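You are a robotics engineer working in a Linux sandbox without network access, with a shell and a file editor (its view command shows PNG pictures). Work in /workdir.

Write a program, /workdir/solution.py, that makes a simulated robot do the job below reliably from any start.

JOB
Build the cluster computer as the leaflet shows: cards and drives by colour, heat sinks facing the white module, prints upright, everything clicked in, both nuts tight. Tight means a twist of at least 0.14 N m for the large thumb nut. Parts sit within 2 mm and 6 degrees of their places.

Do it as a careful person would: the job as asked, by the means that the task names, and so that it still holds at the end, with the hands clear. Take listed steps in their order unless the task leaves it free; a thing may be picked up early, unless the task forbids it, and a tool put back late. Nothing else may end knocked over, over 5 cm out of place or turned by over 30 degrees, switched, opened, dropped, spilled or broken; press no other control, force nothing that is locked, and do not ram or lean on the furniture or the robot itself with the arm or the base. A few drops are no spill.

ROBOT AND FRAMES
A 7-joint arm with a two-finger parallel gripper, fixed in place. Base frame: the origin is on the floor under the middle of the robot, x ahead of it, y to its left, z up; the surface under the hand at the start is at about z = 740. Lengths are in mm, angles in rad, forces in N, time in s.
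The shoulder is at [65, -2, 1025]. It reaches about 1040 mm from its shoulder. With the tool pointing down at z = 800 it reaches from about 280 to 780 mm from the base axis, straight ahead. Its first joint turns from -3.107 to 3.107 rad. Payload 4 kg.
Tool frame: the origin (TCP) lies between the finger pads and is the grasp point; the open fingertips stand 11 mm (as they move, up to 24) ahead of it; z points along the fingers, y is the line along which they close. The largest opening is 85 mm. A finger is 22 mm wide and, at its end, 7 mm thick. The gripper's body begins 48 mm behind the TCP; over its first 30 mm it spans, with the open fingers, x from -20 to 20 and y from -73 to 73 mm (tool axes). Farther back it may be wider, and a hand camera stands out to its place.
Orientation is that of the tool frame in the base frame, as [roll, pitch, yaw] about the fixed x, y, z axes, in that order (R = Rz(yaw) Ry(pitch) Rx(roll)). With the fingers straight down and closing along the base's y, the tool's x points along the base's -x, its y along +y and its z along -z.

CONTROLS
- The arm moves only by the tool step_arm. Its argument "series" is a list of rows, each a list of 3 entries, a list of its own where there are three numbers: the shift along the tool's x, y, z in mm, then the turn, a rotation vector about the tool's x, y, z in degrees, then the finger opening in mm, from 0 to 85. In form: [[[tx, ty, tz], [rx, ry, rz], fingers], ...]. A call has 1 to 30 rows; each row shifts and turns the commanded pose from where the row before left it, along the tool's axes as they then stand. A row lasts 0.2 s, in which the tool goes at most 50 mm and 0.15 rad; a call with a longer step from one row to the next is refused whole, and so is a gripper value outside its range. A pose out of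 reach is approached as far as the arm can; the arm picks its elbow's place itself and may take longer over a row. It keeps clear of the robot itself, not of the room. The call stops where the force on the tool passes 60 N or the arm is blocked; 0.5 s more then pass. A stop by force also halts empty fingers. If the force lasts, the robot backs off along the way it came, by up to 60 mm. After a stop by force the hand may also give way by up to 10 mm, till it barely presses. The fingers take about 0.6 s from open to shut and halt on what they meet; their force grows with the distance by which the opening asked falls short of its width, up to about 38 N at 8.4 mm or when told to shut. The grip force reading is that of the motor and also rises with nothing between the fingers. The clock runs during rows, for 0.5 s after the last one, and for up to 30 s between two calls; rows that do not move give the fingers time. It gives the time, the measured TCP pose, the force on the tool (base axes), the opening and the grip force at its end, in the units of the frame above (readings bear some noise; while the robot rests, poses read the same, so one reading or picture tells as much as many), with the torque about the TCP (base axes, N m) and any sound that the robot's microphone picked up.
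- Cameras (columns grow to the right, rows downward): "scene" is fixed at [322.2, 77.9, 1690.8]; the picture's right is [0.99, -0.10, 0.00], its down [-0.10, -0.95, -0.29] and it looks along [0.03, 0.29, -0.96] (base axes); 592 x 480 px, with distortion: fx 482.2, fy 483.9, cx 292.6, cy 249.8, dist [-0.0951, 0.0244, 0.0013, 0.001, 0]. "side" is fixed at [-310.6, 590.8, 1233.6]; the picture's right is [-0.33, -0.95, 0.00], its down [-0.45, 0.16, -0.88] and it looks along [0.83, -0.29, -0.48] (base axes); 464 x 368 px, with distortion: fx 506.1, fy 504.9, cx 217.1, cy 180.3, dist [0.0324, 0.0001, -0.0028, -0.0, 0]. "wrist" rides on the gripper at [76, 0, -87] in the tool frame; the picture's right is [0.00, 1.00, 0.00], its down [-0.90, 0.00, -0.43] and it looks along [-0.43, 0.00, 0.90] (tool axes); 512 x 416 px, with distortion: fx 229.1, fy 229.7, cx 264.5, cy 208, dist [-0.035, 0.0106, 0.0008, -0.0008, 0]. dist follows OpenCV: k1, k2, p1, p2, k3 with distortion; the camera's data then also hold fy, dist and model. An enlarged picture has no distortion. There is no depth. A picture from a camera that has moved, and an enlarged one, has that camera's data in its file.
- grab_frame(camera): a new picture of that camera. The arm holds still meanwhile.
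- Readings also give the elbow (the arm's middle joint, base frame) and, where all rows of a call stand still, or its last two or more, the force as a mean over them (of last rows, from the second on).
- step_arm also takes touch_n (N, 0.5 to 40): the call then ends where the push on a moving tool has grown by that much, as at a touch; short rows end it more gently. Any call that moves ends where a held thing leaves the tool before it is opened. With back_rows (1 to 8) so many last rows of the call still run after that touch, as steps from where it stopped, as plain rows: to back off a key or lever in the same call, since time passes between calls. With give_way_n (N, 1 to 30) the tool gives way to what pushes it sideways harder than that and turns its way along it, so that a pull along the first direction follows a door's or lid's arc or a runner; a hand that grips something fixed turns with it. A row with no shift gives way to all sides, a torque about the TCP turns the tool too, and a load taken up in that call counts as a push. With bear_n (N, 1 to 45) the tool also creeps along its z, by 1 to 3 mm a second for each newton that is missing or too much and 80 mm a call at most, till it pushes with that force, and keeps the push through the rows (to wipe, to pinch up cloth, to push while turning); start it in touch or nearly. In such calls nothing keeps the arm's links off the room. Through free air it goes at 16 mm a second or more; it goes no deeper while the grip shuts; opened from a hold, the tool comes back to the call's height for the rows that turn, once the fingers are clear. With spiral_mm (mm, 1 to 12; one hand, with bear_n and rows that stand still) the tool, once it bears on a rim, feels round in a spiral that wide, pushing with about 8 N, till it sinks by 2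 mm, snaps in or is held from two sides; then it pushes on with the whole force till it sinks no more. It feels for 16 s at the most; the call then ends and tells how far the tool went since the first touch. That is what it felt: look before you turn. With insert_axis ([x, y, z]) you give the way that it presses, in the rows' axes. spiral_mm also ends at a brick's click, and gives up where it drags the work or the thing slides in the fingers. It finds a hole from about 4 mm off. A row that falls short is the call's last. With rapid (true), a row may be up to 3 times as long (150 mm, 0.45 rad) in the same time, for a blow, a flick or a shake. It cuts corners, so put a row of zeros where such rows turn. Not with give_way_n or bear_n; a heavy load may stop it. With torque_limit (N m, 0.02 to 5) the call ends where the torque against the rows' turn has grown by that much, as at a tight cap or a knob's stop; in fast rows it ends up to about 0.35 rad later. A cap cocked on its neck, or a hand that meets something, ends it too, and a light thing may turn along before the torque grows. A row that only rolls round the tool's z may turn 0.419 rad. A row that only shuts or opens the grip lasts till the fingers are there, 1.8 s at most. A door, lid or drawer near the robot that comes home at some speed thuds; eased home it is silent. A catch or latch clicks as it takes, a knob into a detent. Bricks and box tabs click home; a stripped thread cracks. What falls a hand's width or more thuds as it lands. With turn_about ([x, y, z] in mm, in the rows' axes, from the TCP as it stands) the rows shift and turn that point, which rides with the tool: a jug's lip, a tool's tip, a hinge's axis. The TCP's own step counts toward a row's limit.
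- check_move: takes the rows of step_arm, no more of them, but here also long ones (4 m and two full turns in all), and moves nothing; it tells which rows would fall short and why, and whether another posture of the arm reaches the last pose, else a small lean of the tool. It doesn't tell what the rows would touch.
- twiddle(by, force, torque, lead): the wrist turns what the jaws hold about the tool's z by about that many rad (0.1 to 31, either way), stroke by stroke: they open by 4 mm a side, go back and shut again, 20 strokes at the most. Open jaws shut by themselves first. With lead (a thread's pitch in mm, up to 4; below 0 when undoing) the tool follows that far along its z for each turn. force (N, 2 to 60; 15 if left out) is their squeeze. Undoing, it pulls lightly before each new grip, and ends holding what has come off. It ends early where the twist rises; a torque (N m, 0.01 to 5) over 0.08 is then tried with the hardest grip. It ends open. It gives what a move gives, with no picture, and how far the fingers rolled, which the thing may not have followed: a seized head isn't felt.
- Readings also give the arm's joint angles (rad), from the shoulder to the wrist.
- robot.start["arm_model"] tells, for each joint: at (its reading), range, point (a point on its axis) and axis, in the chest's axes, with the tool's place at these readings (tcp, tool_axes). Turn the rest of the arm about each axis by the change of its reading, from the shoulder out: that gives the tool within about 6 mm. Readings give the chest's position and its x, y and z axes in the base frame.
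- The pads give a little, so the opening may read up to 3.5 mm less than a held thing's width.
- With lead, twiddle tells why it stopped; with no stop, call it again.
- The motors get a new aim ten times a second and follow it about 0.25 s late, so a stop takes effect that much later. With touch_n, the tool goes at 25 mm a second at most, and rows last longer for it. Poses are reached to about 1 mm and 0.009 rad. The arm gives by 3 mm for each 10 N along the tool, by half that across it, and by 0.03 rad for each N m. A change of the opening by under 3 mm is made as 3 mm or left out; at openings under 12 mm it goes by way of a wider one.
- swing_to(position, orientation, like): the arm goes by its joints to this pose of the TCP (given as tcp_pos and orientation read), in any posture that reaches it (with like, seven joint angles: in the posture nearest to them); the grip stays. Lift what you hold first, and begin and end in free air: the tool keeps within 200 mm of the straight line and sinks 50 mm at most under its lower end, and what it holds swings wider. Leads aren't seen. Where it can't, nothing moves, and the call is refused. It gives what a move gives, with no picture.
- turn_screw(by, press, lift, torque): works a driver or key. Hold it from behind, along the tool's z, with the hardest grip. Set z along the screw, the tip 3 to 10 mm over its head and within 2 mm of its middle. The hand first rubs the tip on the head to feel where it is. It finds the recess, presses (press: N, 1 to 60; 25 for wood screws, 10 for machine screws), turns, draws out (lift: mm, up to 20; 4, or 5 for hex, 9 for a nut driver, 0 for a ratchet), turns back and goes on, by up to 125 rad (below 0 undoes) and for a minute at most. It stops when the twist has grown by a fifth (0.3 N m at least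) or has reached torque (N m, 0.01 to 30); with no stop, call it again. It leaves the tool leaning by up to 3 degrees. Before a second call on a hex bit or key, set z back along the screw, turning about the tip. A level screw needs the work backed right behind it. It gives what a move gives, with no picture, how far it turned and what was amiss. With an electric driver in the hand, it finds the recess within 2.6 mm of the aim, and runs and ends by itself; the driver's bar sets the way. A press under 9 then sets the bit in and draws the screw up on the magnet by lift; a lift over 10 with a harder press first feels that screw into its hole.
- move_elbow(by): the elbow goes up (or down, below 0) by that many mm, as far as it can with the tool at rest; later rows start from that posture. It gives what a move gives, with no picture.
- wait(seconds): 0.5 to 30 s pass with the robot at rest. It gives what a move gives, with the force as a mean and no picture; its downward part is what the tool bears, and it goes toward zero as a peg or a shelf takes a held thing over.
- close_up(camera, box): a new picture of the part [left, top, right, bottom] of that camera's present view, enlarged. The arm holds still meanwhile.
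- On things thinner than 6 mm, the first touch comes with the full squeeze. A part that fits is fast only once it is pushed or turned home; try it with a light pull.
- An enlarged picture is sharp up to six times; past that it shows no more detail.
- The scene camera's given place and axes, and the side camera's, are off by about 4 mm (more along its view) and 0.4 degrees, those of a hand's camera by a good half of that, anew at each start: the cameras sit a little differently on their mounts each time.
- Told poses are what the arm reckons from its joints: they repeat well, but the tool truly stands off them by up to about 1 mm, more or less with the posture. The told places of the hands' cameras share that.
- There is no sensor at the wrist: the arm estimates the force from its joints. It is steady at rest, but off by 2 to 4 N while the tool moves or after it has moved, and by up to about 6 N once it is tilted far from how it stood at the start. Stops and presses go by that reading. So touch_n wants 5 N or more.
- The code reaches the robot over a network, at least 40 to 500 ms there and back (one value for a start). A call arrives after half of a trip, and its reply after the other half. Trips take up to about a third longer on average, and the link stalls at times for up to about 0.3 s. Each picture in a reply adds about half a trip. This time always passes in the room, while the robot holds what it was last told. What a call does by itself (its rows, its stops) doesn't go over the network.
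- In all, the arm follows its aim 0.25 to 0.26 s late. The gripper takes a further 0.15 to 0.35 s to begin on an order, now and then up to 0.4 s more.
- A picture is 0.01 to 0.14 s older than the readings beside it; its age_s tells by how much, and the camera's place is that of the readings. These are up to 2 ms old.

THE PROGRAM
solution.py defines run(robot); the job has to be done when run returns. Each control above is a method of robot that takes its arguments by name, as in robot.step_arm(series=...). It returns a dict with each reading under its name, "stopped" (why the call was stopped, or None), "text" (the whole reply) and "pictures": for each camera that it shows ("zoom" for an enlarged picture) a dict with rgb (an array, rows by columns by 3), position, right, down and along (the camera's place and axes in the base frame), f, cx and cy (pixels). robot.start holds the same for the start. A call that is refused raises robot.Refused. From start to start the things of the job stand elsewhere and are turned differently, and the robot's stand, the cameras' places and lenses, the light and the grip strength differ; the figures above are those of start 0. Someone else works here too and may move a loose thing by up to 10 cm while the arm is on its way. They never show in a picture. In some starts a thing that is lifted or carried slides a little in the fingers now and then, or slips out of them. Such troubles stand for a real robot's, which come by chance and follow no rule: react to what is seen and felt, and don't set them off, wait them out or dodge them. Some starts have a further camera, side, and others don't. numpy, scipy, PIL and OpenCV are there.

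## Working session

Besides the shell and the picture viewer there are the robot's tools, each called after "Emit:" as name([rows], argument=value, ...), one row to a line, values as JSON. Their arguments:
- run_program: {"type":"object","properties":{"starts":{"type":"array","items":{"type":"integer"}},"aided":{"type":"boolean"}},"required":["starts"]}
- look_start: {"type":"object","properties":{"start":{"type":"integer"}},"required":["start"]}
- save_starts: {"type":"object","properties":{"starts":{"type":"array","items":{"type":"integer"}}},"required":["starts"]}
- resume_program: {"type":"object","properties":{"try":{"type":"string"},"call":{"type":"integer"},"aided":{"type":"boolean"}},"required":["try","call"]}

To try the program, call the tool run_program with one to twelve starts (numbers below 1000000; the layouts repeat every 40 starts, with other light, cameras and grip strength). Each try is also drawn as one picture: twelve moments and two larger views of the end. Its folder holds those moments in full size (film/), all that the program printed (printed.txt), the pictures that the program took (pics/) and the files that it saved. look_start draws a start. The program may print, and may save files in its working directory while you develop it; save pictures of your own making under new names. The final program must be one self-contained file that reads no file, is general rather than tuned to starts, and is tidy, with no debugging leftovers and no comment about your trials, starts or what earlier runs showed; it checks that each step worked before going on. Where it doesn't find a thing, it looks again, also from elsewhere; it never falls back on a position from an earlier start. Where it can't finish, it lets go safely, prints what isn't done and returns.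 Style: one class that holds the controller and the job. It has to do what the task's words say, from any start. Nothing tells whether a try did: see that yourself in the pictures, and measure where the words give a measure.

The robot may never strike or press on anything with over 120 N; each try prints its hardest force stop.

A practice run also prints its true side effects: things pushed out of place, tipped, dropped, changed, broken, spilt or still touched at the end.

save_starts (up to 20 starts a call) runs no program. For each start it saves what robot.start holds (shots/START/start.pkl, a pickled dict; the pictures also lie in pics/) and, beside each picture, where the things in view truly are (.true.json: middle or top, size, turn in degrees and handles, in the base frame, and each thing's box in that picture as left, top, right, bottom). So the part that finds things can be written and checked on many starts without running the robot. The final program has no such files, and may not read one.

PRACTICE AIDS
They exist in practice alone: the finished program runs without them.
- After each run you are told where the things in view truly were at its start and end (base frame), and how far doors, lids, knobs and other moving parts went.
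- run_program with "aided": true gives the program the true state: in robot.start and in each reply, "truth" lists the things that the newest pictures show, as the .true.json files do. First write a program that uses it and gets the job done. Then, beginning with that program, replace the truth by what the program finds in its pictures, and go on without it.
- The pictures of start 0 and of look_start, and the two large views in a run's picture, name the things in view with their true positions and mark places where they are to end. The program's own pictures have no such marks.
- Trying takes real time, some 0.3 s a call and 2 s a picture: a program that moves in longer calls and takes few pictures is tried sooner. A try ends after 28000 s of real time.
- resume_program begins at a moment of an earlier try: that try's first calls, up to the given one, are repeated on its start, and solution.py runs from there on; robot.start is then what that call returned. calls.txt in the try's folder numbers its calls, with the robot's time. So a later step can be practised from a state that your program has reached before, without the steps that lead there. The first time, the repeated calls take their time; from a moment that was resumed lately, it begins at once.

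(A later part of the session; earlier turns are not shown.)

```bash
cd /workdir; ls; ls src w runs; wc -l src/*; cat src/a_geom.py
```

```text
pics
runs
shots
solution.py
src
start0
w
runs:
003_start0
004_start0
005_start0
006_start0
007_start0
008_start0
009_start0
010_start0
011_start0
011_start14
011_start15
011_start2
011_start5
011_start9
012_start0
013_start0
014_start0
015_start0
015_start120
015_start40
015_start80
017_start0

src:
a_geom.py
b_parts.py
c_find.py
d_job.py

w:
__pycache__
ba.py
ba2.py
base.py
base2.py
brief.sh
colours.pkl
crop.py
data.py
det0.png
det14.png
det15.png
det2.png
det5.png
det9.png
dev.py
devlog.py
fit_back.pkl
fit_card.pkl
fit_drive.pkl
fit_fan.pkl
fit_guide.pkl
fit_nut.pkl
fit_orange.pkl
fit_pillar.pkl
fit_plate.pkl
fit_white.pkl
fix0.pkl
ims.pkl
lay.py
lay2.py
m.png
m2.png
m3.png
m4.png
m_chassis.py
m_parts.py
mk.sh
mont.py
show.py
t1.py
t2.py
t3.py
t4.py
td.py
tl.py
tp.py
  405 src/a_geom.py
  137 src/b_parts.py
  220 src/c_find.py
  344 src/d_job.py
 1106 total
"""Builds the cluster computer of the leaflet, guided by the wrist camera."""
from functools import lru_cache
from types import SimpleNamespace

import cv2
import numpy as np
from numpy.linalg import inv
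from scipy.spatial.transform import Rotation

X, Y, Z = np.eye(3)


# ---------------------------------------------------------------- poses (4 x 4 matrices, mm)

def pose(at=(0, 0, 0), turn=(0, 0, 0)):
    """A pose from a place and a rotation vector or matrix."""
    out = np.eye(4)
    turn = np.asarray(turn, float)
    out[:3, :3] = turn if turn.ndim == 2 else cv2.Rodrigues(turn)[0]
    out[:3, 3] = at
    return out


def apply(frame, points):
    return np.asarray(points, float) @ frame[:3, :3].T + frame[:3, 3]


def offset(frame, other):
    """Shift and rotation vector that lead from one pose to another, in the axes of the first."""
    step = inv(frame) @ other
    return np.r_[step[:3, 3], Rotation.from_matrix(step[:3, :3]).as_rotvec()]


def moved(frame, step):
    return frame @ pose(step[:3], step[3:])


def raised(frame, height):
    return pose(height * Z) @ frame


def heading(frame):
    return np.arctan2(frame[1, 0], frame[0, 0])


def wrap(angle):
    return (angle + np.pi) % (2 * np.pi) - np.pi


def pointing_down(at, yaw, pitch=0.0):
    """A tool pose with the fingers down and the camera's side toward yaw."""
    return pose(at, yaw * Z) @ pose(turn=np.pi * X) @ pose(turn=pitch * Y)


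def norm(vectors):
    return np.linalg.norm(vectors, axis=-1)


def unit(vectors):
    return vectors / np.maximum(norm(vectors), 1e-9)[..., None]


# ---------------------------------------------------------------- shapes
# An edge is an array of samples: place, the normals of its two faces, rounding, and its weight
# where it is an outline and where it is a crease.

def edge(places, first, second, rounding=0.0, outline=1.0, crease=1.0):
    out = np.empty((len(places), 12))
    out[:, :3], out[:, 3:6], out[:, 6:9] = places, first, second
    out[:, 9:] = rounding, outline, crease
    return out


def line(start, end, first, second, rounding=0.0, outline=1.0, crease=1.0, spacing=2.0):
    start, end = np.asarray(start, float), np.asarray(end, float)
    length = norm(end - start)
    margin = min(0.8 + rounding, 0.35 * length) / length
    shares = np.linspace(margin, 1 - margin, int(np.clip(length / spacing, 2, 30)))
    return edge(start + shares[:, None] * (end - start), first, second, rounding, outline, crease)


def ring(centre, radius, face=Z, wall=1.0, rounding=0.0, crease=1.0):
    """A circle on a level face; wall is 1 round a peg and -1 in a hole."""
    angles = np.linspace(0, 2 * np.pi, int(np.clip(6 * radius, 12, 40)), endpoint=False)
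    out = np.c_[np.cos(angles), np.sin(angles), 0 * angles]
    return edge(centre + radius * out, face, wall * out, rounding, 1.0, crease)


def window(centre, width, depth, weight=1.0):
    """The rim of a rectangular opening or print in a top face."""
    centre, a, b = np.asarray(centre, float), width / 2 * X, depth / 2 * Y
    return np.vstack([line(centre + s * out - along, centre + s * out + along, Z, -s * unit(out), 0, weight, weight)
                      for out, along in ((a, b), (b, a)) for s in (-1, 1)])


def block(x, y, width, depth, bottom, top, colour=None, rounding=0.0, crease=1.0, foot=1.0, outline=1.0):
    """A box; foot weighs the edges of its underside."""
    centre, half = np.array([x, y, (bottom + top) / 2]), np.array([width, depth, top - bottom]) / 2
    edges = []
    for i, j, k in ((0, 1, 2), (0, 2, 1), (1, 2, 0)):
        for first in (-np.eye(3)[i], np.eye(3)[i]):
            for second in (-np.eye(3)[j], np.eye(3)[j]):
                middle, along = centre + (first + second) * half, np.eye(3)[k] * half
                edges.append(line(middle - along, middle + along, first, second, rounding,
                                  foot if second[2] < 0 else outline, crease))
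    signs = np.array([(a, b, c) for a in (-1, 1) for b in (-1, 1) for c in (-1, 1)])
    return SimpleNamespace(centre=centre, half=half, round=False, colour=colour, edges=np.vstack(edges),
                           rounding=rounding, corners=centre + signs * half)


def peg(x, y, diameter, bottom, top, colour=None, crease=1.0, foot=1.0, outline=1.0, rounding=0.0):
    """An upright cylinder."""
    radius = diameter / 2
    rims = [ring(np.array([x, y, top]), radius, Z, 1.0, rounding, crease),
            ring(np.array([x, y, bottom]), radius, -Z, 1.0, rounding, crease)]
    rims[0][:, 10], rims[1][:, 10] = outline, foot
    sides = []
    for first in (-X, X):
        for second in (-Y, Y):
            corner = np.array([x, y, 0]) + radius * (first + second)
            side = line(corner + bottom * Z, corner + top * Z, first, second, 0, outline, 0)
            side[:, 9] = radius
            sides.append(side)
    return SimpleNamespace(centre=np.array([x, y, (bottom + top) / 2]), round=True, colour=colour,
                           half=np.array([radius, radius, (top - bottom) / 2]), edges=np.vstack(rims + sides),
                           rounding=rounding, corners=np.vstack(rims)[:, :3])


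def shape(solids, marks=()):
    """A rigid thing: its solids, and the further edges on their faces."""
    corners = np.vstack([solid.corners for solid in solids])
    middle = (corners.min(0) + corners.max(0)) / 2
    return SimpleNamespace(solids=solids, marks=list(marks), corners=corners, middle=middle,
                           radius=norm(corners - middle).max(),
                           edges=np.vstack([solid.edges for solid in solids] + list(marks)),
                           skin=np.vstack([corners] + [skin(solid) for solid in solids]))


def joined(things):
    """Placed shapes as one; they may be turned only by half turns about the upright."""
    def carried(edges, at):
        return np.c_[apply(at, edges[:, :3]), edges[:, 3:6] @ at[:3, :3].T, edges[:, 6:9] @ at[:3, :3].T, edges[:, 9:]]

    solids = [SimpleNamespace(**{**vars(solid), 'centre': apply(at, solid.centre), 'corners': apply(at, solid.corners),
                                 'edges': carried(solid.edges, at)}) for thing, at in things for solid in thing.solids]
    return shape(solids, [carried(mark, at) for thing, at in things for mark in thing.marks])


def skin(solid):
    """Points along a solid's edges."""
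    points = solid.edges[:, :3].copy()
    if solid.round:
        points[:, :2] = solid.centre[:2] + solid.half[0] * unit(points[:, :2] - solid.centre[:2])
    return points[::2]


def hidden(points, eye, solids, own=False):
    """Which points lie behind solids as seen from the eye; own solids spare the points on their surface."""
    ray = eye - points
    ray = np.where(abs(ray) < 1e-6, 1e-6, ray)
    out = np.zeros(len(points), bool)
    for solid in solids:
        start = points - solid.centre
        half = np.maximum(solid.half + (-0.3 - 0.45 * solid.rounding if own else 0.3), 0.05)
        low, high = (-half - start) / ray, (half - start) / ray
        enter, leave = np.minimum(low, high).max(1).clip(0), np.maximum(low, high).min(1)
        hit = enter < np.minimum(leave, 1)
        if solid.round:
            nearest = np.clip(-(start * ray)[:, :2].sum(1) / (ray[:, :2] ** 2).sum(1), enter, leave)
            hit &= norm((start + nearest[:, None] * ray)[:, :2]) < half[0]
        out |= hit
    return out


def distance(points, solids):
    """How far the nearest of the points is from the solids; below zero inside one."""
    least = np.inf
    for solid in solids:
        out = abs(points - solid.centre)
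        if solid.round:
            out = np.c_[norm(out[:, :2]), out[:, 2]] - solid.half[1:]
        else:
            out = out - solid.half
        least = min(least, (norm(out.clip(0)) + out.max(1).clip(None, 0)).min(initial=np.inf))
    return least


def clearance(thing, at, others, enough=15.0):
    """The room between a shape and other placed shapes, up to what is enough."""
    least = enough
    for other, frame in others:
        for (one, two, step) in ((other, thing, inv(at) @ frame), (thing, other, inv(frame) @ at)):
            if distance(apply(step, one.middle)[None], two.solids) > one.radius + least:
                break
            points = apply(step, one.skin)
            near = (points > two.corners.min(0) - least) & (points < two.corners.max(0) + least)
            least = min(least, distance(points[near.all(1)], two.solids))
    return least


# ---------------------------------------------------------------- the robot

SHOULDER = np.array([60.0, 0.0, 1025.0])
UPPER_ARM, FOREARM, HAND = 420.7, 314.5, 309.5
REACH = 726.0
CAMERA_MOUNT = np.array([76.0, 0.0, -87.0])


def finger_reach(gap):
    """How far the fingertips stand ahead of the TCP at an opening."""
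    return np.sqrt(57.5 ** 2 - (gap / 2 - 5.6) ** 2) - 33.3


@lru_cache(None)
def hand_shape(gap, whole=True):
    """The gripper in the tool frame, with or without the wrist and its cameras."""
    tip = finger_reach(gap)
    solids = [block(0, 0, 74, 76, -100, -65)]
    for side in (-1, 1):
        solids += [block(0, side * (gap / 2 + 3.75), 22, 7.5, tip - 38, tip - 3),
                   block(0, side * (gap / 2 + 3.75), 17, 7.5, tip - 3, tip),
                   block(0, side * (gap / 2 + 7), 14, 14, tip - 38, tip - 9),
                   block(0, side * (gap / 2 + 12), 28, 22, tip - 60, tip - 38),
                   block(0, side * (gap / 4 + 41), 22, gap / 2 + 22, -96, tip - 56)]
        for share in (0.2, 0.5, 0.8):
            y, z = 13 + share * (gap / 2 - 5.6), -84 + share * (tip + 33)
            solids.append(block(0, side * y, 39, 9 + gap / 10, z - 11, z + 13))
    if whole:
        solids += [block(66, 0, 48, 28, -102, -73), block(-47, 0, 20, 40, -112, -74),
                   block(48, 0, 60, 92, -170, -122), peg(0, 0, 84, -HAND, -78)]
    return shape(solids)


def posture(tool):
    """A tool pose as the wrist's bearing and radius, the TCP's height, the lean and the twist of the hand."""
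    wrist = apply(tool, -HAND * Z) - SHOULDER
    bearing = np.arctan2(wrist[1], wrist[0])
    turned = pose(turn=-bearing * Z) @ tool
    tip = unit(np.cross(-Z, turned[:3, 2])) * lean(tool)
    return np.array([bearing, norm(wrist[:2]), tool[2, 3], tip[0], tip[1], heading(pose(turn=-tip) @ turned)])


def from_posture(values):
    bearing, radius, height, tip_x, tip_y, twist = values
    tool = pose(turn=bearing * Z) @ pose(turn=(tip_x, tip_y, 0)) @ pointing_down((0, 0, 0), twist)
    tool[:3, 3] = SHOULDER + radius * np.array([np.cos(bearing), np.sin(bearing), 0]) + HAND * tool[:3, 2]
    tool[2, 3] = height
    return tool


def lean(tool):
    return np.arccos(np.clip(-tool[2, 2], -1, 1))


def in_reach(tool, twist=2.8):
    """Whether the arm, with its elbow up, can take this pose."""
    wrist = apply(tool, -HAND * Z) - SHOULDER
    span = norm(wrist)
    if not 250 < span < REACH or norm(wrist[:2]) < 200 or abs(posture(tool)[5]) > twist:
        return False
    bend = np.arccos((FOREARM ** 2 + span ** 2 - UPPER_ARM ** 2) / (2 * FOREARM * span))
    slope = np.arcsin(wrist[2] / span) - bend
    forearm = np.r_[np.cos(slope) * unit(wrist[:2]), np.sin(slope)]
    return forearm @ tool[:3, 2] > np.cos(1.95)


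def drawn_in(tool):
    """The pose, brought toward the shoulder as far as the arm's length demands."""
    values = posture(tool)
    rise = apply(tool, -HAND * Z)[2] - SHOULDER[2]
    values[1] = min(values[1], np.sqrt((REACH - 2) ** 2 - rise ** 2))
    return from_posture(values)


def leaned(tool, about, spare=2.0):
    """The pose, tipped outward about a point as far as the arm's length demands."""
    axis = unit(np.cross(about - SHOULDER, Z))
    for angle in np.radians(np.arange(0, 50)):
        tipped = pose(about, angle * axis) @ pose(-about) @ tool
        if norm(apply(tipped, -HAND * Z) - SHOULDER) < REACH - spare:
            break
    return tipped


def path(start, goal, stride):
    """Poses that lead from one tool pose to another, swinging round the shoulder and within the wrist's turn."""
    first, last = posture(start), posture(goal)
    swing = abs(last - first)
    count = max(1, int(np.ceil(max(norm(goal[:3, 3] - start[:3, 3]) / stride,
                                   (abs((last - first)[[0, 5]].sum()) + norm(swing[3:5])) / 0.14))))
    while True:
        poses = [from_posture(first + share * (last - first)) for share in np.linspace(0, 1, count + 1)]
        steps = np.array([offset(a, b) for a, b in zip(poses, poses[1:])])
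        if norm(steps[:, :3]).max() < 49 and norm(steps[:, 3:]).max() < 0.148:
            return poses[1:]
        count += 1


# ---------------------------------------------------------------- fitting shapes to pictures

def project(view, points):
    local = apply(inv(view.camera), points)
    return view.centre + view.f * local[..., :2] / np.maximum(local[..., 2:], 1.0)


def sample(image, pixels):
    """The image's values at an array of pixels, n by m by 2."""
    pixels = pixels.astype(np.float32)
    return cv2.remap(image, pixels[..., 0], pixels[..., 1], cv2.INTER_LINEAR, borderMode=cv2.BORDER_REPLICATE)


def in_sight(points, at, view, others):
    """The numbers of those points, given in a frame, that the picture shows past other placed shapes."""
    pixel = project(view, apply(at, points))
    keep = np.flatnonzero(((pixel > 4) & (pixel < np.array(view.image.shape[1::-1]) - 5)).all(1))
    for other, frame in list(others) + view.cover:
        there, eye = apply(inv(frame) @ at, points[keep]), apply(inv(frame), view.camera[:3, 3])
        near = np.flatnonzero(norm(np.cross(other.middle - eye, unit(there - eye))) < other.radius + 1)
        if len(near):
            keep = np.delete(keep, near[hidden(there[near], eye, other.solids)])
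    return keep


def edges_in_view(thing, at, view, others=()):
    """The visible samples of a shape's edges: places and directions in its frame, weights, and their numbers."""
    eye = apply(inv(at), view.camera[:3, 3])
    place, first, second = thing.edges[:, :3], thing.edges[:, 3:6], thing.edges[:, 6:9]
    rounding, outline, crease = thing.edges[:, 9:].T
    axis = place - rounding[:, None] * (first + second)
    ray = unit(eye - axis)
    a, b = (ray * first).sum(1), (ray * second).sum(1)
    both = (a > 0) & (b > 0)
    out = np.where(both[:, None], first + second, abs(b)[:, None] * first + abs(a)[:, None] * second)
    place = axis + rounding[:, None] * unit(out)
    weight = np.where(both, crease, outline) * (np.maximum(a, b) > 0.04)
    keep = np.flatnonzero(weight > 0)
    keep = keep[in_sight(place[keep], at, view, others)]
    keep = keep[~hidden(place[keep], eye, thing.solids, own=True)]
    return place[keep], np.cross(first[keep], second[keep]), weight[keep], keep


def edge_search(thing, at, view, others, reach):
    """For each visible edge sample, the steps of colour found across it within reach (mm)."""
    place, along, weight, number = edges_in_view(thing, at, view, others)
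    if len(place) < 4:
        return None
    points = apply(at, place)
    pixel = project(view, points)
    run = unit(project(view, apply(at, place + 0.1 * along)) - pixel)
    across = np.c_[-run[:, 1], run[:, 0]]
    scale = view.f / apply(inv(view.camera), points)[:, 2]
    span = int(min(reach * np.median(scale), 60)) + 4
    steps = np.arange(-span, span + 1.0)
    grid = pixel[:, None] + steps[None, :, None] * across[:, None]
    profile = sum(sample(view.image, grid + shift * run[:, None]) for shift in (-1.5, 0, 1.5)) / 3
    slope = norm(profile[:, 2:] - profile[:, :-2])
    left, middle, right = slope[:, :-2], slope[:, 1:-1], slope[:, 2:]
    peak = (middle > left) & (middle >= right)
    where = steps[2:-2] + 0.5 * (left - right) / np.minimum(left - 2 * middle + right, -1e-9)
    contrast = middle / (profile[:, 2:-2].mean(2) + 25)
    strength = peak * np.clip((contrast - 0.015) / 0.08, 0, 1) * np.sqrt(middle / slope.max(1, keepdims=True).clip(1e-6))
    return SimpleNamespace(view=view, place=place, pixel=pixel, across=across, scale=scale, weight=weight,
                           where=where * peak, strength=strength, number=number)


def edge_errors(found, at, width):
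    """Each sample's distance (mm) to the step that it most likely belongs to, and the trust in that."""
    shift = ((project(found.view, apply(at, found.place)) - found.pixel) * found.across).sum(1)
    error = (found.where - shift[:, None]) / found.scale[:, None]
    width = np.maximum(width, 0.8 / found.scale)[:, None]
    likely = found.strength * np.exp(-0.5 * (error / width) ** 2)
    total = likely.sum(1)
    return (likely * error).sum(1) / (total + 1e-9), found.weight * total / (total + 0.15)


def edge_slopes(found, at, frame):
    """How each sample moves across its edge (mm) with a small shift and turn in the axes of a frame."""
    local = apply(inv(found.view.camera) @ at, found.place)
    push = np.c_[found.across, -(found.across * local[:, :2]).sum(1) / local[:, 2]]
    push = push @ (inv(found.view.camera) @ frame)[:3, :3]
    return np.c_[push, np.cross(apply(inv(frame) @ at, found.place), push)]


def fit(thing, at, views, others, spread, frame=None, widths=(2.0, 1.0, 0.5, 0.3)):
    """Brings a shape's edges onto those of the pictures, and tells what share of them is seen there.

    spread is how far the pose may be off: shifts and turns in the axes of frame, or of the shape itself.
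    """
    frame = at if frame is None else frame
    rest, step, stiffness = inv(frame) @ at, np.zeros(6), np.diag(np.asarray(spread, float) ** -2)
    for width in widths:
        searches = [edge_search(thing, at, view, others, 3 * width) for view in views]
        searches = [found for found in searches if found]
        for _ in range(4):
            normal, pull, seen, expected = stiffness.copy(), -stiffness @ step, 0.0, 0.0
            for found in searches:
                error, trust = edge_errors(found, at, width)
                slopes = edge_slopes(found, at, frame @ pose(step[:3]))
                weighted = slopes.T * trust * 0.05 / width / widths[-1]
                normal += weighted @ slopes
                pull += weighted @ error
                seen, expected = seen + trust.sum(), expected + found.weight.sum()
            step += np.linalg.solve(normal, pull)
            at = moved(frame, step) @ rest
    return SimpleNamespace(at=at, step=step, support=seen / (expected + 5), seen=seen)
```

```bash
cd /workdir; cat src/b_parts.py
```

```text
# ---------------------------------------------------------------- the kit
# The chassis frame lies on the table midway between the two rods, with y toward the fan's pocket.
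# A part's frame lies in the middle of its underside, with the axes that it has once it is built in.

SLOTS = {'red': -39, 'yellow': -13, 'green': 13, 'blue': 39}
STANDOFFS = ((-74, -23), (-74, 23), (74, -23), (58, 23))


def chassis_shape():
    solids = [block(0, 10, 204, 120, 4, 10, 'navy', rounding=0.8, crease=0.5, foot=0.3),
              block(0, 56, 57, 26.6, 10, 21, 'black', crease=0.3)]
    for side in (-1, 1):
        solids += [peg(side * 90, 0, 4.5, 10, 86, crease=0), peg(side * 90, 0, 5, 86, 98, None, 0, 0, rounding=1.2)]
        solids += [peg(side * 26, y, 3.8, 10, 23, crease=0, rounding=1) for y in (-36, 36)]
    for x, y in STANDOFFS:
        solids += [peg(x, y, 6.6, 10, 16), peg(x, y, 2.7, 16, 22, crease=0, rounding=1.2)]
    return shape(solids, [window((35.9, -45.5, 10), 48.6, 3.3), window((0, 56, 21), 53, 23, 0.5)])


def backplane_shape():
    solids = [block(0, 0, 160, 56, 0, 1.6, 'board', crease=0.3, foot=0.5)]
    marks = [ring(np.array([x, y, 1.6]), 1.6, Z, -1) for x, y in STANDOFFS]
    for colour, x in SLOTS.items():
        solids.append(block(x, 0, 9, 46, 1.6, 13, colour, crease=0.5))
        marks.append(window((x, 0, 13), 4, 42.5, 0.5))
    for colour, x in (('orange', -66), ('white', 66)):
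        solids.append(block(x, 0, 19, 31, 1.6, 8, colour, crease=0.5))
        marks.append(window((x, 0, 8), 16, 28, 0.5))
    return shape(solids, marks)


def module_shape(colour):
    return shape([block(0, 0, 22, 34, 6, 28, colour, rounding=0.8, crease=0.6),
                  block(0, 0, 14, 26, 0, 6, crease=0, foot=0.3, outline=0.3)])


def guide_shape():
    marks = []
    for x in SLOTS.values():
        marks.append(line((x - 3.2, 1.5, 41), (x + 3.2, 1.5, 41), Z, Y))
        for side in (-1, 1):
            marks += [line((x + side * 3.2, 6, 41), (x + side * 3.2, 1.5, 41), Z, -side * X),
                      line((x + side * 1.3, 6, 0), (x + side * 1.3, 6, 38), Y, -side * X, 0, 0.5, 0.5, spacing=4)]
    return shape([block(0, 0, 108, 12, 0, 41, 'white', crease=0.7, foot=0.5)], marks)


def fan_shape():
    body = block(0, 0, 50, 20, 0, 50, 'black', crease=0.1, foot=0.6)
    along_y = (body.edges[:, 4] == 0) & (body.edges[:, 7] == 0)
    body.edges[along_y, 9], body.edges[along_y, 11], body.rounding = 4.0, 0.0, 4.0
    return shape([body])


def card_shape(colour):
    return shape([block(0, 0, 12, 44, 60, 76, colour, rounding=1.5, crease=0.3),
                  block(0, 0, 1.6, 64, 9.5, 60, 'black', crease=0),
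                  block(0, 0, 1.6, 40, 0, 9.5, crease=0),
                  block(5.4, 0, 9.2, 34, 17, 47, crease=0.3, foot=0.3, outline=0.3)],
                 [window((0, 0, 76), 4.5, 10)])


def pillar_shape():
    return shape([peg(0, 0, 12, 0, 74, 'grey', foot=0.4)], [ring(np.array([0, 0, 72.8]), 2.8, Z, -1)])


def plate_shape():
    marks = [window((x, 0, 4), 15, 47) for x in SLOTS.values()]
    marks += [ring(np.array([x, 0, 4]), 2.75, Z, -1) for x in (-90, 90)]
    return shape([block(0, 0, 202, 58, 0, 4, 'black', crease=0.2)], marks)


def nut_shape():
    return shape([peg(0, 0, 19.6, 0, 12, 'gold', rounding=0.8)], [ring(np.array([0, 0, 12]), 2.7, Z, -1)])


def drive_shape(colour):
    return shape([block(0, 0, 8, 17, 7, 31, colour, rounding=1.5, crease=0.1),
                  block(0, 0, 8, 17, 31, 35, rounding=1.5, crease=0.3),
                  block(0, 0, 3.5, 9, 0, 7, crease=0, foot=0.3, outline=0.3)])


def holds(width, tips, slides=(0,), pitches=(0, 10, 20, 30, 45, 60), yaw=0.0, cost=0.0):
    """Ways to take a part across a width, as tool poses in its frame, with the fingertips at the height tips."""
    return [SimpleNamespace(tool=pose(turn=(yaw + side) * Z) @ pointing_down((slide, 0, tips), 0, np.radians(pitch))
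                            @ pose(-finger_reach(width) * Z),
                            width=width, cost=cost + abs(pitch) / 30 + abs(slide) / 40)
            for side in (0, np.pi) for slide in {*slides, *(-value for value in slides)}
            for pitch in {*pitches, *(-value for value in pitches)}]


def model(name, body, key, stand=0.0, turns=1, shade=None):
    """What there is to know for finding a thing.

    key is the patch of colour that it is searched by, stand its height over the table where it is laid
    out, and turns the number of ways round in which it is the same. shade lists points that look darker
    than those half a turn away.
    """
    return SimpleNamespace(name=name, kind=name.split()[-1], shape=body, key=key, stand=stand, turns=turns,
                           shade=shade, at=None)


def kit():
    """The parts in the leaflet's order; entry is the height over its seat where a part meets the first rim."""
    parts = []

    def add(part, seat, entry, ways, turned=False):
        vars(part).update(seat=pose(seat, np.pi * turned * Z), entry=entry, holds=ways, done=False)
        parts.append(part)

    body = backplane_shape()
    add(model('backplane', body, body.solids[2], 11), (0, 0, 15.5), 7, holds(56, -2.5, (0, 8, 48), (0, 8)))
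    text = np.array([(x, y, 28) for x in (-7, -6, -5, -4, 4, 5, 6, 7) for y in np.arange(-12, -6.5, 0.5)])
    for colour, x in (('white', 67), ('orange', -67)):
        add(model(f'{colour} module', module_shape(colour), block(0, 0, 22, 34, 27, 28, colour), shade=text),
            (x, 0, 17.7), 6, holds(34, 12) + holds(22, 12, yaw=np.pi / 2, cost=1.0))
    notches = np.array([(x + step, 4, 41) for x in SLOTS.values() for step in (-2, -1, 0, 1, 2)])
    for y in (36, -36):
        add(model('guide', guide_shape(), block(0, 0, 108, 12, 35, 41, 'white'), shade=notches),
            (0, y, 9.4), 13, holds(12, 24, (0, 18, 36)), turned=y > 0)
    add(model('fan', fan_shape(), block(0, 0, 48, 20, 44, 50, 'black'), turns=2),
        (0, 56, 9), 30, holds(50, 28, yaw=np.pi / 2) + holds(20, 42, cost=3.0))
    for colour, x in SLOTS.items():
        body = card_shape(colour)
        add(model(f'{colour} card', body, body.solids[0], 4), (x, 0, 20.5), 21, holds(44, 61.5))
    for x in (-90, 90):
        add(model('pillar', pillar_shape(), peg(0, 0, 5.6, 73, 74, 'black'), 8, 12), (x, 0, 9.2), 89, holds(12, 54))
    body = plate_shape()
    add(model('plate', body, body.solids[0], 12, 2), (0, 0, 83.3), 15, holds(58, -2.5, (0, 26, 60), (0, 8)))
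    for x in (-90, 90):
        body = nut_shape()
        add(model('nut', body, body.solids[0], turns=12), (x, 0, 87), 11, holds(19.6, 2.5, pitches=(0,)))
    for colour, x in SLOTS.items():
        add(model(f'{colour} drive', drive_shape(colour), block(0, 0, 8, 17, 34, 35, 'silver'), 5, 2),
            (x, 0, 90), 7, holds(17, 20))
    return parts
```

```bash
cd /workdir; cat src/c_find.py
```

```text
# ---------------------------------------------------------------- finding things by their colours
# A tone is the logarithm of the brightness and of the ratios of red and of blue to green, less that of the mat.

GREY = np.array([0.05, -0.025])
HUES = {'red': (-5, 14, 0.4), 'orange': (-46, 12, 0.42), 'yellow': (-80, 12, 0.35), 'gold': (-72, 14, 0.25),
        'green': (-141, 15, 0.3), 'board': (-135, 25, 0.13), 'blue': (141, 20, 0.3), 'navy': (131, 30, 0.1)}


def ramp(values, low, high):
    return np.clip((values - low) / (high - low), 0, 1)


def tones(image):
    logs = np.log(image + 8.0)
    return np.stack([logs.mean(-1), logs[..., 0] - logs[..., 1], logs[..., 2] - logs[..., 1]], -1)


def mat_tone(views):
    """The tone of the bluish grey that most of the pictures' area shows."""
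    values = np.vstack([tones(view.image[::6, ::6]).reshape(-1, 3) for view in views])
    values = values[(norm(values[:, 1:] - (-0.06, 0.04)) < 0.2) & (values[:, 0] > 4.3)]
    if len(values) < 100:
        return np.array([5.0, -0.06, 0.04])
    trials = values[::len(values) // 100]
    counts = np.array([(norm((values - trial) / (5, 1, 1)) < 0.025).sum() for trial in trials])
    return trials[np.argmax(counts * np.exp(2 * trials[:, 0] + 8 * (trials[:, 2] - trials[:, 1])))]


def likeness(tone, colour):
    """How well tones suit the name of a colour, from 0 to 1."""
    light, tint = tone[..., 0], tone[..., 1:] - GREY
    strength = np.hypot(tint[..., 0], tint[..., 1])
    if colour in HUES:
        hue, span, least = HUES[colour]
        off = np.degrees(abs(wrap(np.arctan2(tint[..., 1], tint[..., 0]) - np.radians(hue))))
        match = ramp(off, span + 10, span) * ramp(strength, 0.7 * least, 1.3 * least)
        return match * ramp(light, -0.1, -0.22) * ramp(strength, 0.45, 0.3) if colour == 'navy' else match
    plain = ramp(strength, 0.2, 0.13)
    if colour == 'white':
        return plain * ramp(tone[..., 1] - tone[..., 2], 0.075, 0.12) * ramp(light, -0.9, -0.6)
    if colour == 'silver':
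        return plain * ramp(light, -0.4, 0.0)
    if colour == 'black':
        return plain * ramp(light, -0.35, -0.6)
    if colour == 'mat':
        return ramp(np.hypot(tone[..., 1], tone[..., 2]), 0.07, 0.04) * ramp(light, -0.8, -0.55)
    return plain * ramp(light, -1.1, -0.7)


def colour_map(view, colour):
    """A picture's likeness to a colour; for 'open', where it shows the room and not the hand."""
    if colour not in view.maps:
        if colour == 'open':
            view.maps[colour] = np.ones(view.image.shape[:2], np.float32)
            for body, at in view.cover:
                for solid in body.solids:
                    outline = cv2.convexHull(project(view, apply(at, solid.corners)).astype(np.int32))
                    cv2.fillConvexPoly(view.maps[colour], outline, 0)
        else:
            view.maps[colour] = likeness(tones(view.image) - view.mat, colour).astype(np.float32)
    return view.maps[colour]


def from_above(views, colour, corner, cell, count, heights):
    """A map of where a colour fills all of the given heights, as a mean over the pictures, and their number."""
    total, seen = np.zeros((2, count, count), np.float32)
    for view in views:
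        lens = np.array([[view.f, 0, view.centre[0]], [0, view.f, view.centre[1]], [0, 0, 1]]) @ inv(view.camera)[:3]
        warps = [lens @ np.array([[cell, 0, corner[0]], [0, cell, corner[1]], [0, 0, z], [0, 0, 1]]) for z in heights]
        shown, filled = (np.min([cv2.warpPerspective(colour_map(view, name), warp, (count, count),
                                                     flags=cv2.INTER_LINEAR | cv2.WARP_INVERSE_MAP)
                                 for warp in warps], 0) for name in ('open', colour))
        total += shown * filled
        seen += shown
    return total / np.maximum(seen, 1), seen


def sightings(key, rest, views, centre, radius, most):
    """The likeliest poses of a thing that rests on the table in a given way, judged by its patch of colour."""
    half, middle = abs(rest[:3, :3]) @ key.half, apply(rest, key.centre)
    cell = max(1.0, half[:2].min() / 4)
    corner, count = centre[:2] - radius, int(2 * radius / cell)
    heights = centre[2] + middle[2] + (np.array([-0.8, 0.8]) * half[2] if half[2] > 2 else np.zeros(1))
    filled, _ = from_above(views, key.colour, corner, cell, count, heights)
    margin = max(3.0, half[:2].min() / 2)
    steps = cell * np.arange(-int((norm(half[:2]) + 2 * margin) / cell), int((norm(half[:2]) + 2 * margin) / cell) + 1)
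    grid = np.stack(np.meshgrid(steps, steps), -1)
    disc = key.round and abs(rest[2, 2]) > 0.9
    yaws = np.linspace(0, np.pi, 1 if disc else int(np.clip(8 * half[:2].max() / half[:2].min(), 18, 36)), False)
    best, best_yaw = np.zeros((2, count, count), np.float32)
    for yaw in yaws:
        outside = norm(grid) - half[0] if disc else (abs(grid @ pose(turn=yaw * Z)[:2, :2]) - half[:2]).max(-1)
        inner, outer = outside < -0.3, (outside > 0.7) & (outside < 0.7 + margin)
        score = cv2.filter2D(filled, -1, inner / inner.sum() - outer / outer.sum())
        best_yaw[score > best], best = yaw, np.maximum(best, score)
    peaks = np.argwhere((best > 0.12) & (best == cv2.dilate(best, np.ones((9, 9)))))
    peaks = sorted(peaks, key=lambda peak: -best[tuple(peak)])[:most]
    return [pose(np.r_[corner + cell * peak[::-1], centre[2]], float(best_yaw[tuple(peak)]) * Z)
            @ pose(-middle * (1, 1, 0)) @ rest for peak in peaks]


def face_points(solid):
    """Points spread over a solid's faces, and the normals there."""
    shares = np.array([(a, b) for a in (-0.75, -0.25, 0.25, 0.75) for b in (-0.75, -0.25, 0.25, 0.75)])
    normals = np.repeat(np.vstack([np.eye(3), -np.eye(3)]), len(shares), 0)
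    points = np.vstack([np.insert(shares, k, side, 1) for side in (1, -1) for k in range(3)])
    if solid.round:
        points[:, :2] = unit(points[:, :2]) * np.where(normals[:, 2:] == 0, 1, 0.7)
        normals[:, :2] = points[:, :2] * (normals[:, 2:] == 0)
    return solid.centre + points * solid.half, normals


def colour_match(thing, at, views, others=()):
    """How well the pictures show a shape's colours where they should, from 0 to 1."""
    matches = []
    for solid in thing.solids:
        if solid.colour:
            points, normals = face_points(solid)
            total = weight = 0.0
            for view in views:
                eye = apply(inv(at), view.camera[:3, 3])
                facing = (unit(eye - points) * normals).sum(1)
                keep = np.flatnonzero(facing > 0.15)
                keep = keep[in_sight(points[keep], at, view, others)]
                keep = keep[~hidden(points[keep], eye, thing.solids, own=True)]
                if len(keep):
                    pixels = project(view, apply(at, points[keep]))[None]
                    total += sample(colour_map(view, solid.colour), pixels)[0] @ facing[keep]
                    weight += facing[keep].sum()
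            if weight > 0.5:
                matches.append(total / weight)
    return (np.mean(matches) + np.min(matches)) / 2 if matches else 0.0


def shading(part, at, views):
    """By how much the points of a part that should look darker than their opposites do so."""
    total = 0.0
    for view in views:
        sides = [part.shade, part.shade * (-1, -1, 1)]
        keep = np.intersect1d(*(in_sight(points, at, view, ()) for points in sides))
        if len(keep):
            dark, light = (sample(view.image, project(view, apply(at, points[keep]))[None]).mean() for points in sides)
            total += np.log(light / dark) * len(keep) / len(part.shade)
    return total


def best_views(thing, at, views, most=3):
    """Those pictures that show most of a shape, in most detail."""
    points = thing.skin[::4]
    worth = [len(in_sight(points, at, view, ())) ** 2 * view.f / norm(view.camera[:3, 3] - at[:3, 3]) for view in views]
    return [views[k] for k in np.argsort(worth)[::-1][:most] if worth[k] > 0.2 * max(worth) and worth[k] > 0]


def settle(part, at, views, others, spread):
    """Fits a loose thing to pictures, and rates the result by its edges and its colours."""
    tilt = 0.1 if part.kind == 'backplane' or abs(at[2, 2]) < 0.99 else 0.004
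    frame = pose(apply(at, part.shape.middle))
    spin = 1e-4 if part.turns > 2 and abs(at[2, 2]) > 0.99 else spread / max(part.shape.radius, 20)
    found = fit(part.shape, at, views, others, (spread, spread, 0.6 + 30 * tilt, tilt, tilt, spin), frame,
                (spread, spread / 2, 0.6, 0.3))
    if part.shade is not None and shading(part, found.at, views) < 0:
        found = fit(part.shape, found.at @ pose(turn=np.pi * Z), views, others,
                    (1, 1, 0.6 + 30 * tilt, tilt, tilt, spin), frame, (0.6, 0.3))
    found.match = colour_match(part.shape, found.at, views, others)
    found.score = found.support * min(1.0, found.match / 0.6)
    return found


def search(part, rests, views, centre, radius, others):
    """The best rated place of a thing round a point on the table, apart from the places of other things."""
    guesses = []
    for rest in rests:
        for at in sightings(part.key, rest, views, centre, radius, 12):
            shown = best_views(part.shape, at, views)
            spot = apply(at, part.key.centre)
            if any(distance(apply(inv(frame), spot)[None], other.solids) < 2 for other, frame in others):
                continue
            for turn in (0, np.pi) if part.kind in ('chassis', 'backplane', 'card') else (0,):
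                guess = pose(spot, turn * Z) @ pose(-spot) @ at
                guesses.append((colour_match(part.shape, guess, shown), guess, shown))
    best = SimpleNamespace(score=0.0, at=None)
    for match, guess, shown in sorted(guesses, key=lambda entry: -entry[0])[:8]:
        if match > 0.15:
            for slope in (0, -0.15, 0.15, -0.3, 0.3) if part.kind == 'backplane' else (0,):
                found = settle(part, guess @ pose(turn=slope * Y), shown, others, max(2.5, part.shape.radius / 25))
                best = max(best, found, key=lambda entry: entry.score)
    return best


def leaflets(views, centre):
    """The leaflets that lean behind the parts, as placed shapes; they are searched as sloping sheets of white."""
    cell, count, slope, width = 6.0, 260, np.radians(60), 420.0
    sheet = shape([block(0, 148.5, width, 297, -3, 0, crease=0, foot=0)])
    corner, heights = centre[:2] - cell * count / 2, (0, 8, 30, 70, 130, 200)
    maps = [from_above(views, 'white', corner, cell, count, [centre[2] + height])[0] for height in heights]
    steps = cell * np.arange(-45, 46)
    grid = np.stack(np.meshgrid(steps, steps), -1)
    best, best_yaw = np.zeros((2, count, count), np.float32)
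    for yaw in np.arctan2(*(centre - SHOULDER)[1::-1]) - np.pi / 2 + np.arange(-1.0, 1.0, 0.04):
        along, back = np.moveaxis(grid @ pose(turn=yaw * Z)[:2, :2], -1, 0)
        inner, outer = abs(along) < width / 2, abs(abs(along) - width / 2 - 18) < 15
        score = 0.0
        for height, white in zip(heights, maps):
            row = ramp(abs(back - (height / np.tan(slope) if height else -12)), 8, 0)
            kernel = row * inner / (row * inner).sum()
            score += cv2.filter2D(white, -1, kernel - 0.5 * row * outer / (row * outer).sum() if height else -3 * kernel)
        best_yaw[score > best], best = yaw, np.maximum(best, score)
    best[norm(corner + cell * np.moveaxis(np.mgrid[:count, :count][::-1], 0, -1) - SHOULDER[:2]) < 500] = 0
    found = []
    for _ in range(5):
        peak = np.unravel_index(best.argmax(), best.shape)
        foot = pose(np.r_[corner + cell * np.array(peak[::-1]), centre[2]], float(best_yaw[peak]) * Z)
        placed = fit(sheet, foot @ pose(turn=slope * X), views, (), (10, 10, 2, 0.01, 1e-3, 0.04), foot, (10, 5, 2.5, 1.2))
        print(round(best.max(),2),round(placed.support,2),end='; ')
        if best.max() > 0.8 and placed.support > 0.4:
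            found.append((sheet, placed.at))
        cv2.circle(best, (int(peak[1]), int(peak[0])), int(0.8 * width / cell), 0, -1)
    return found
```

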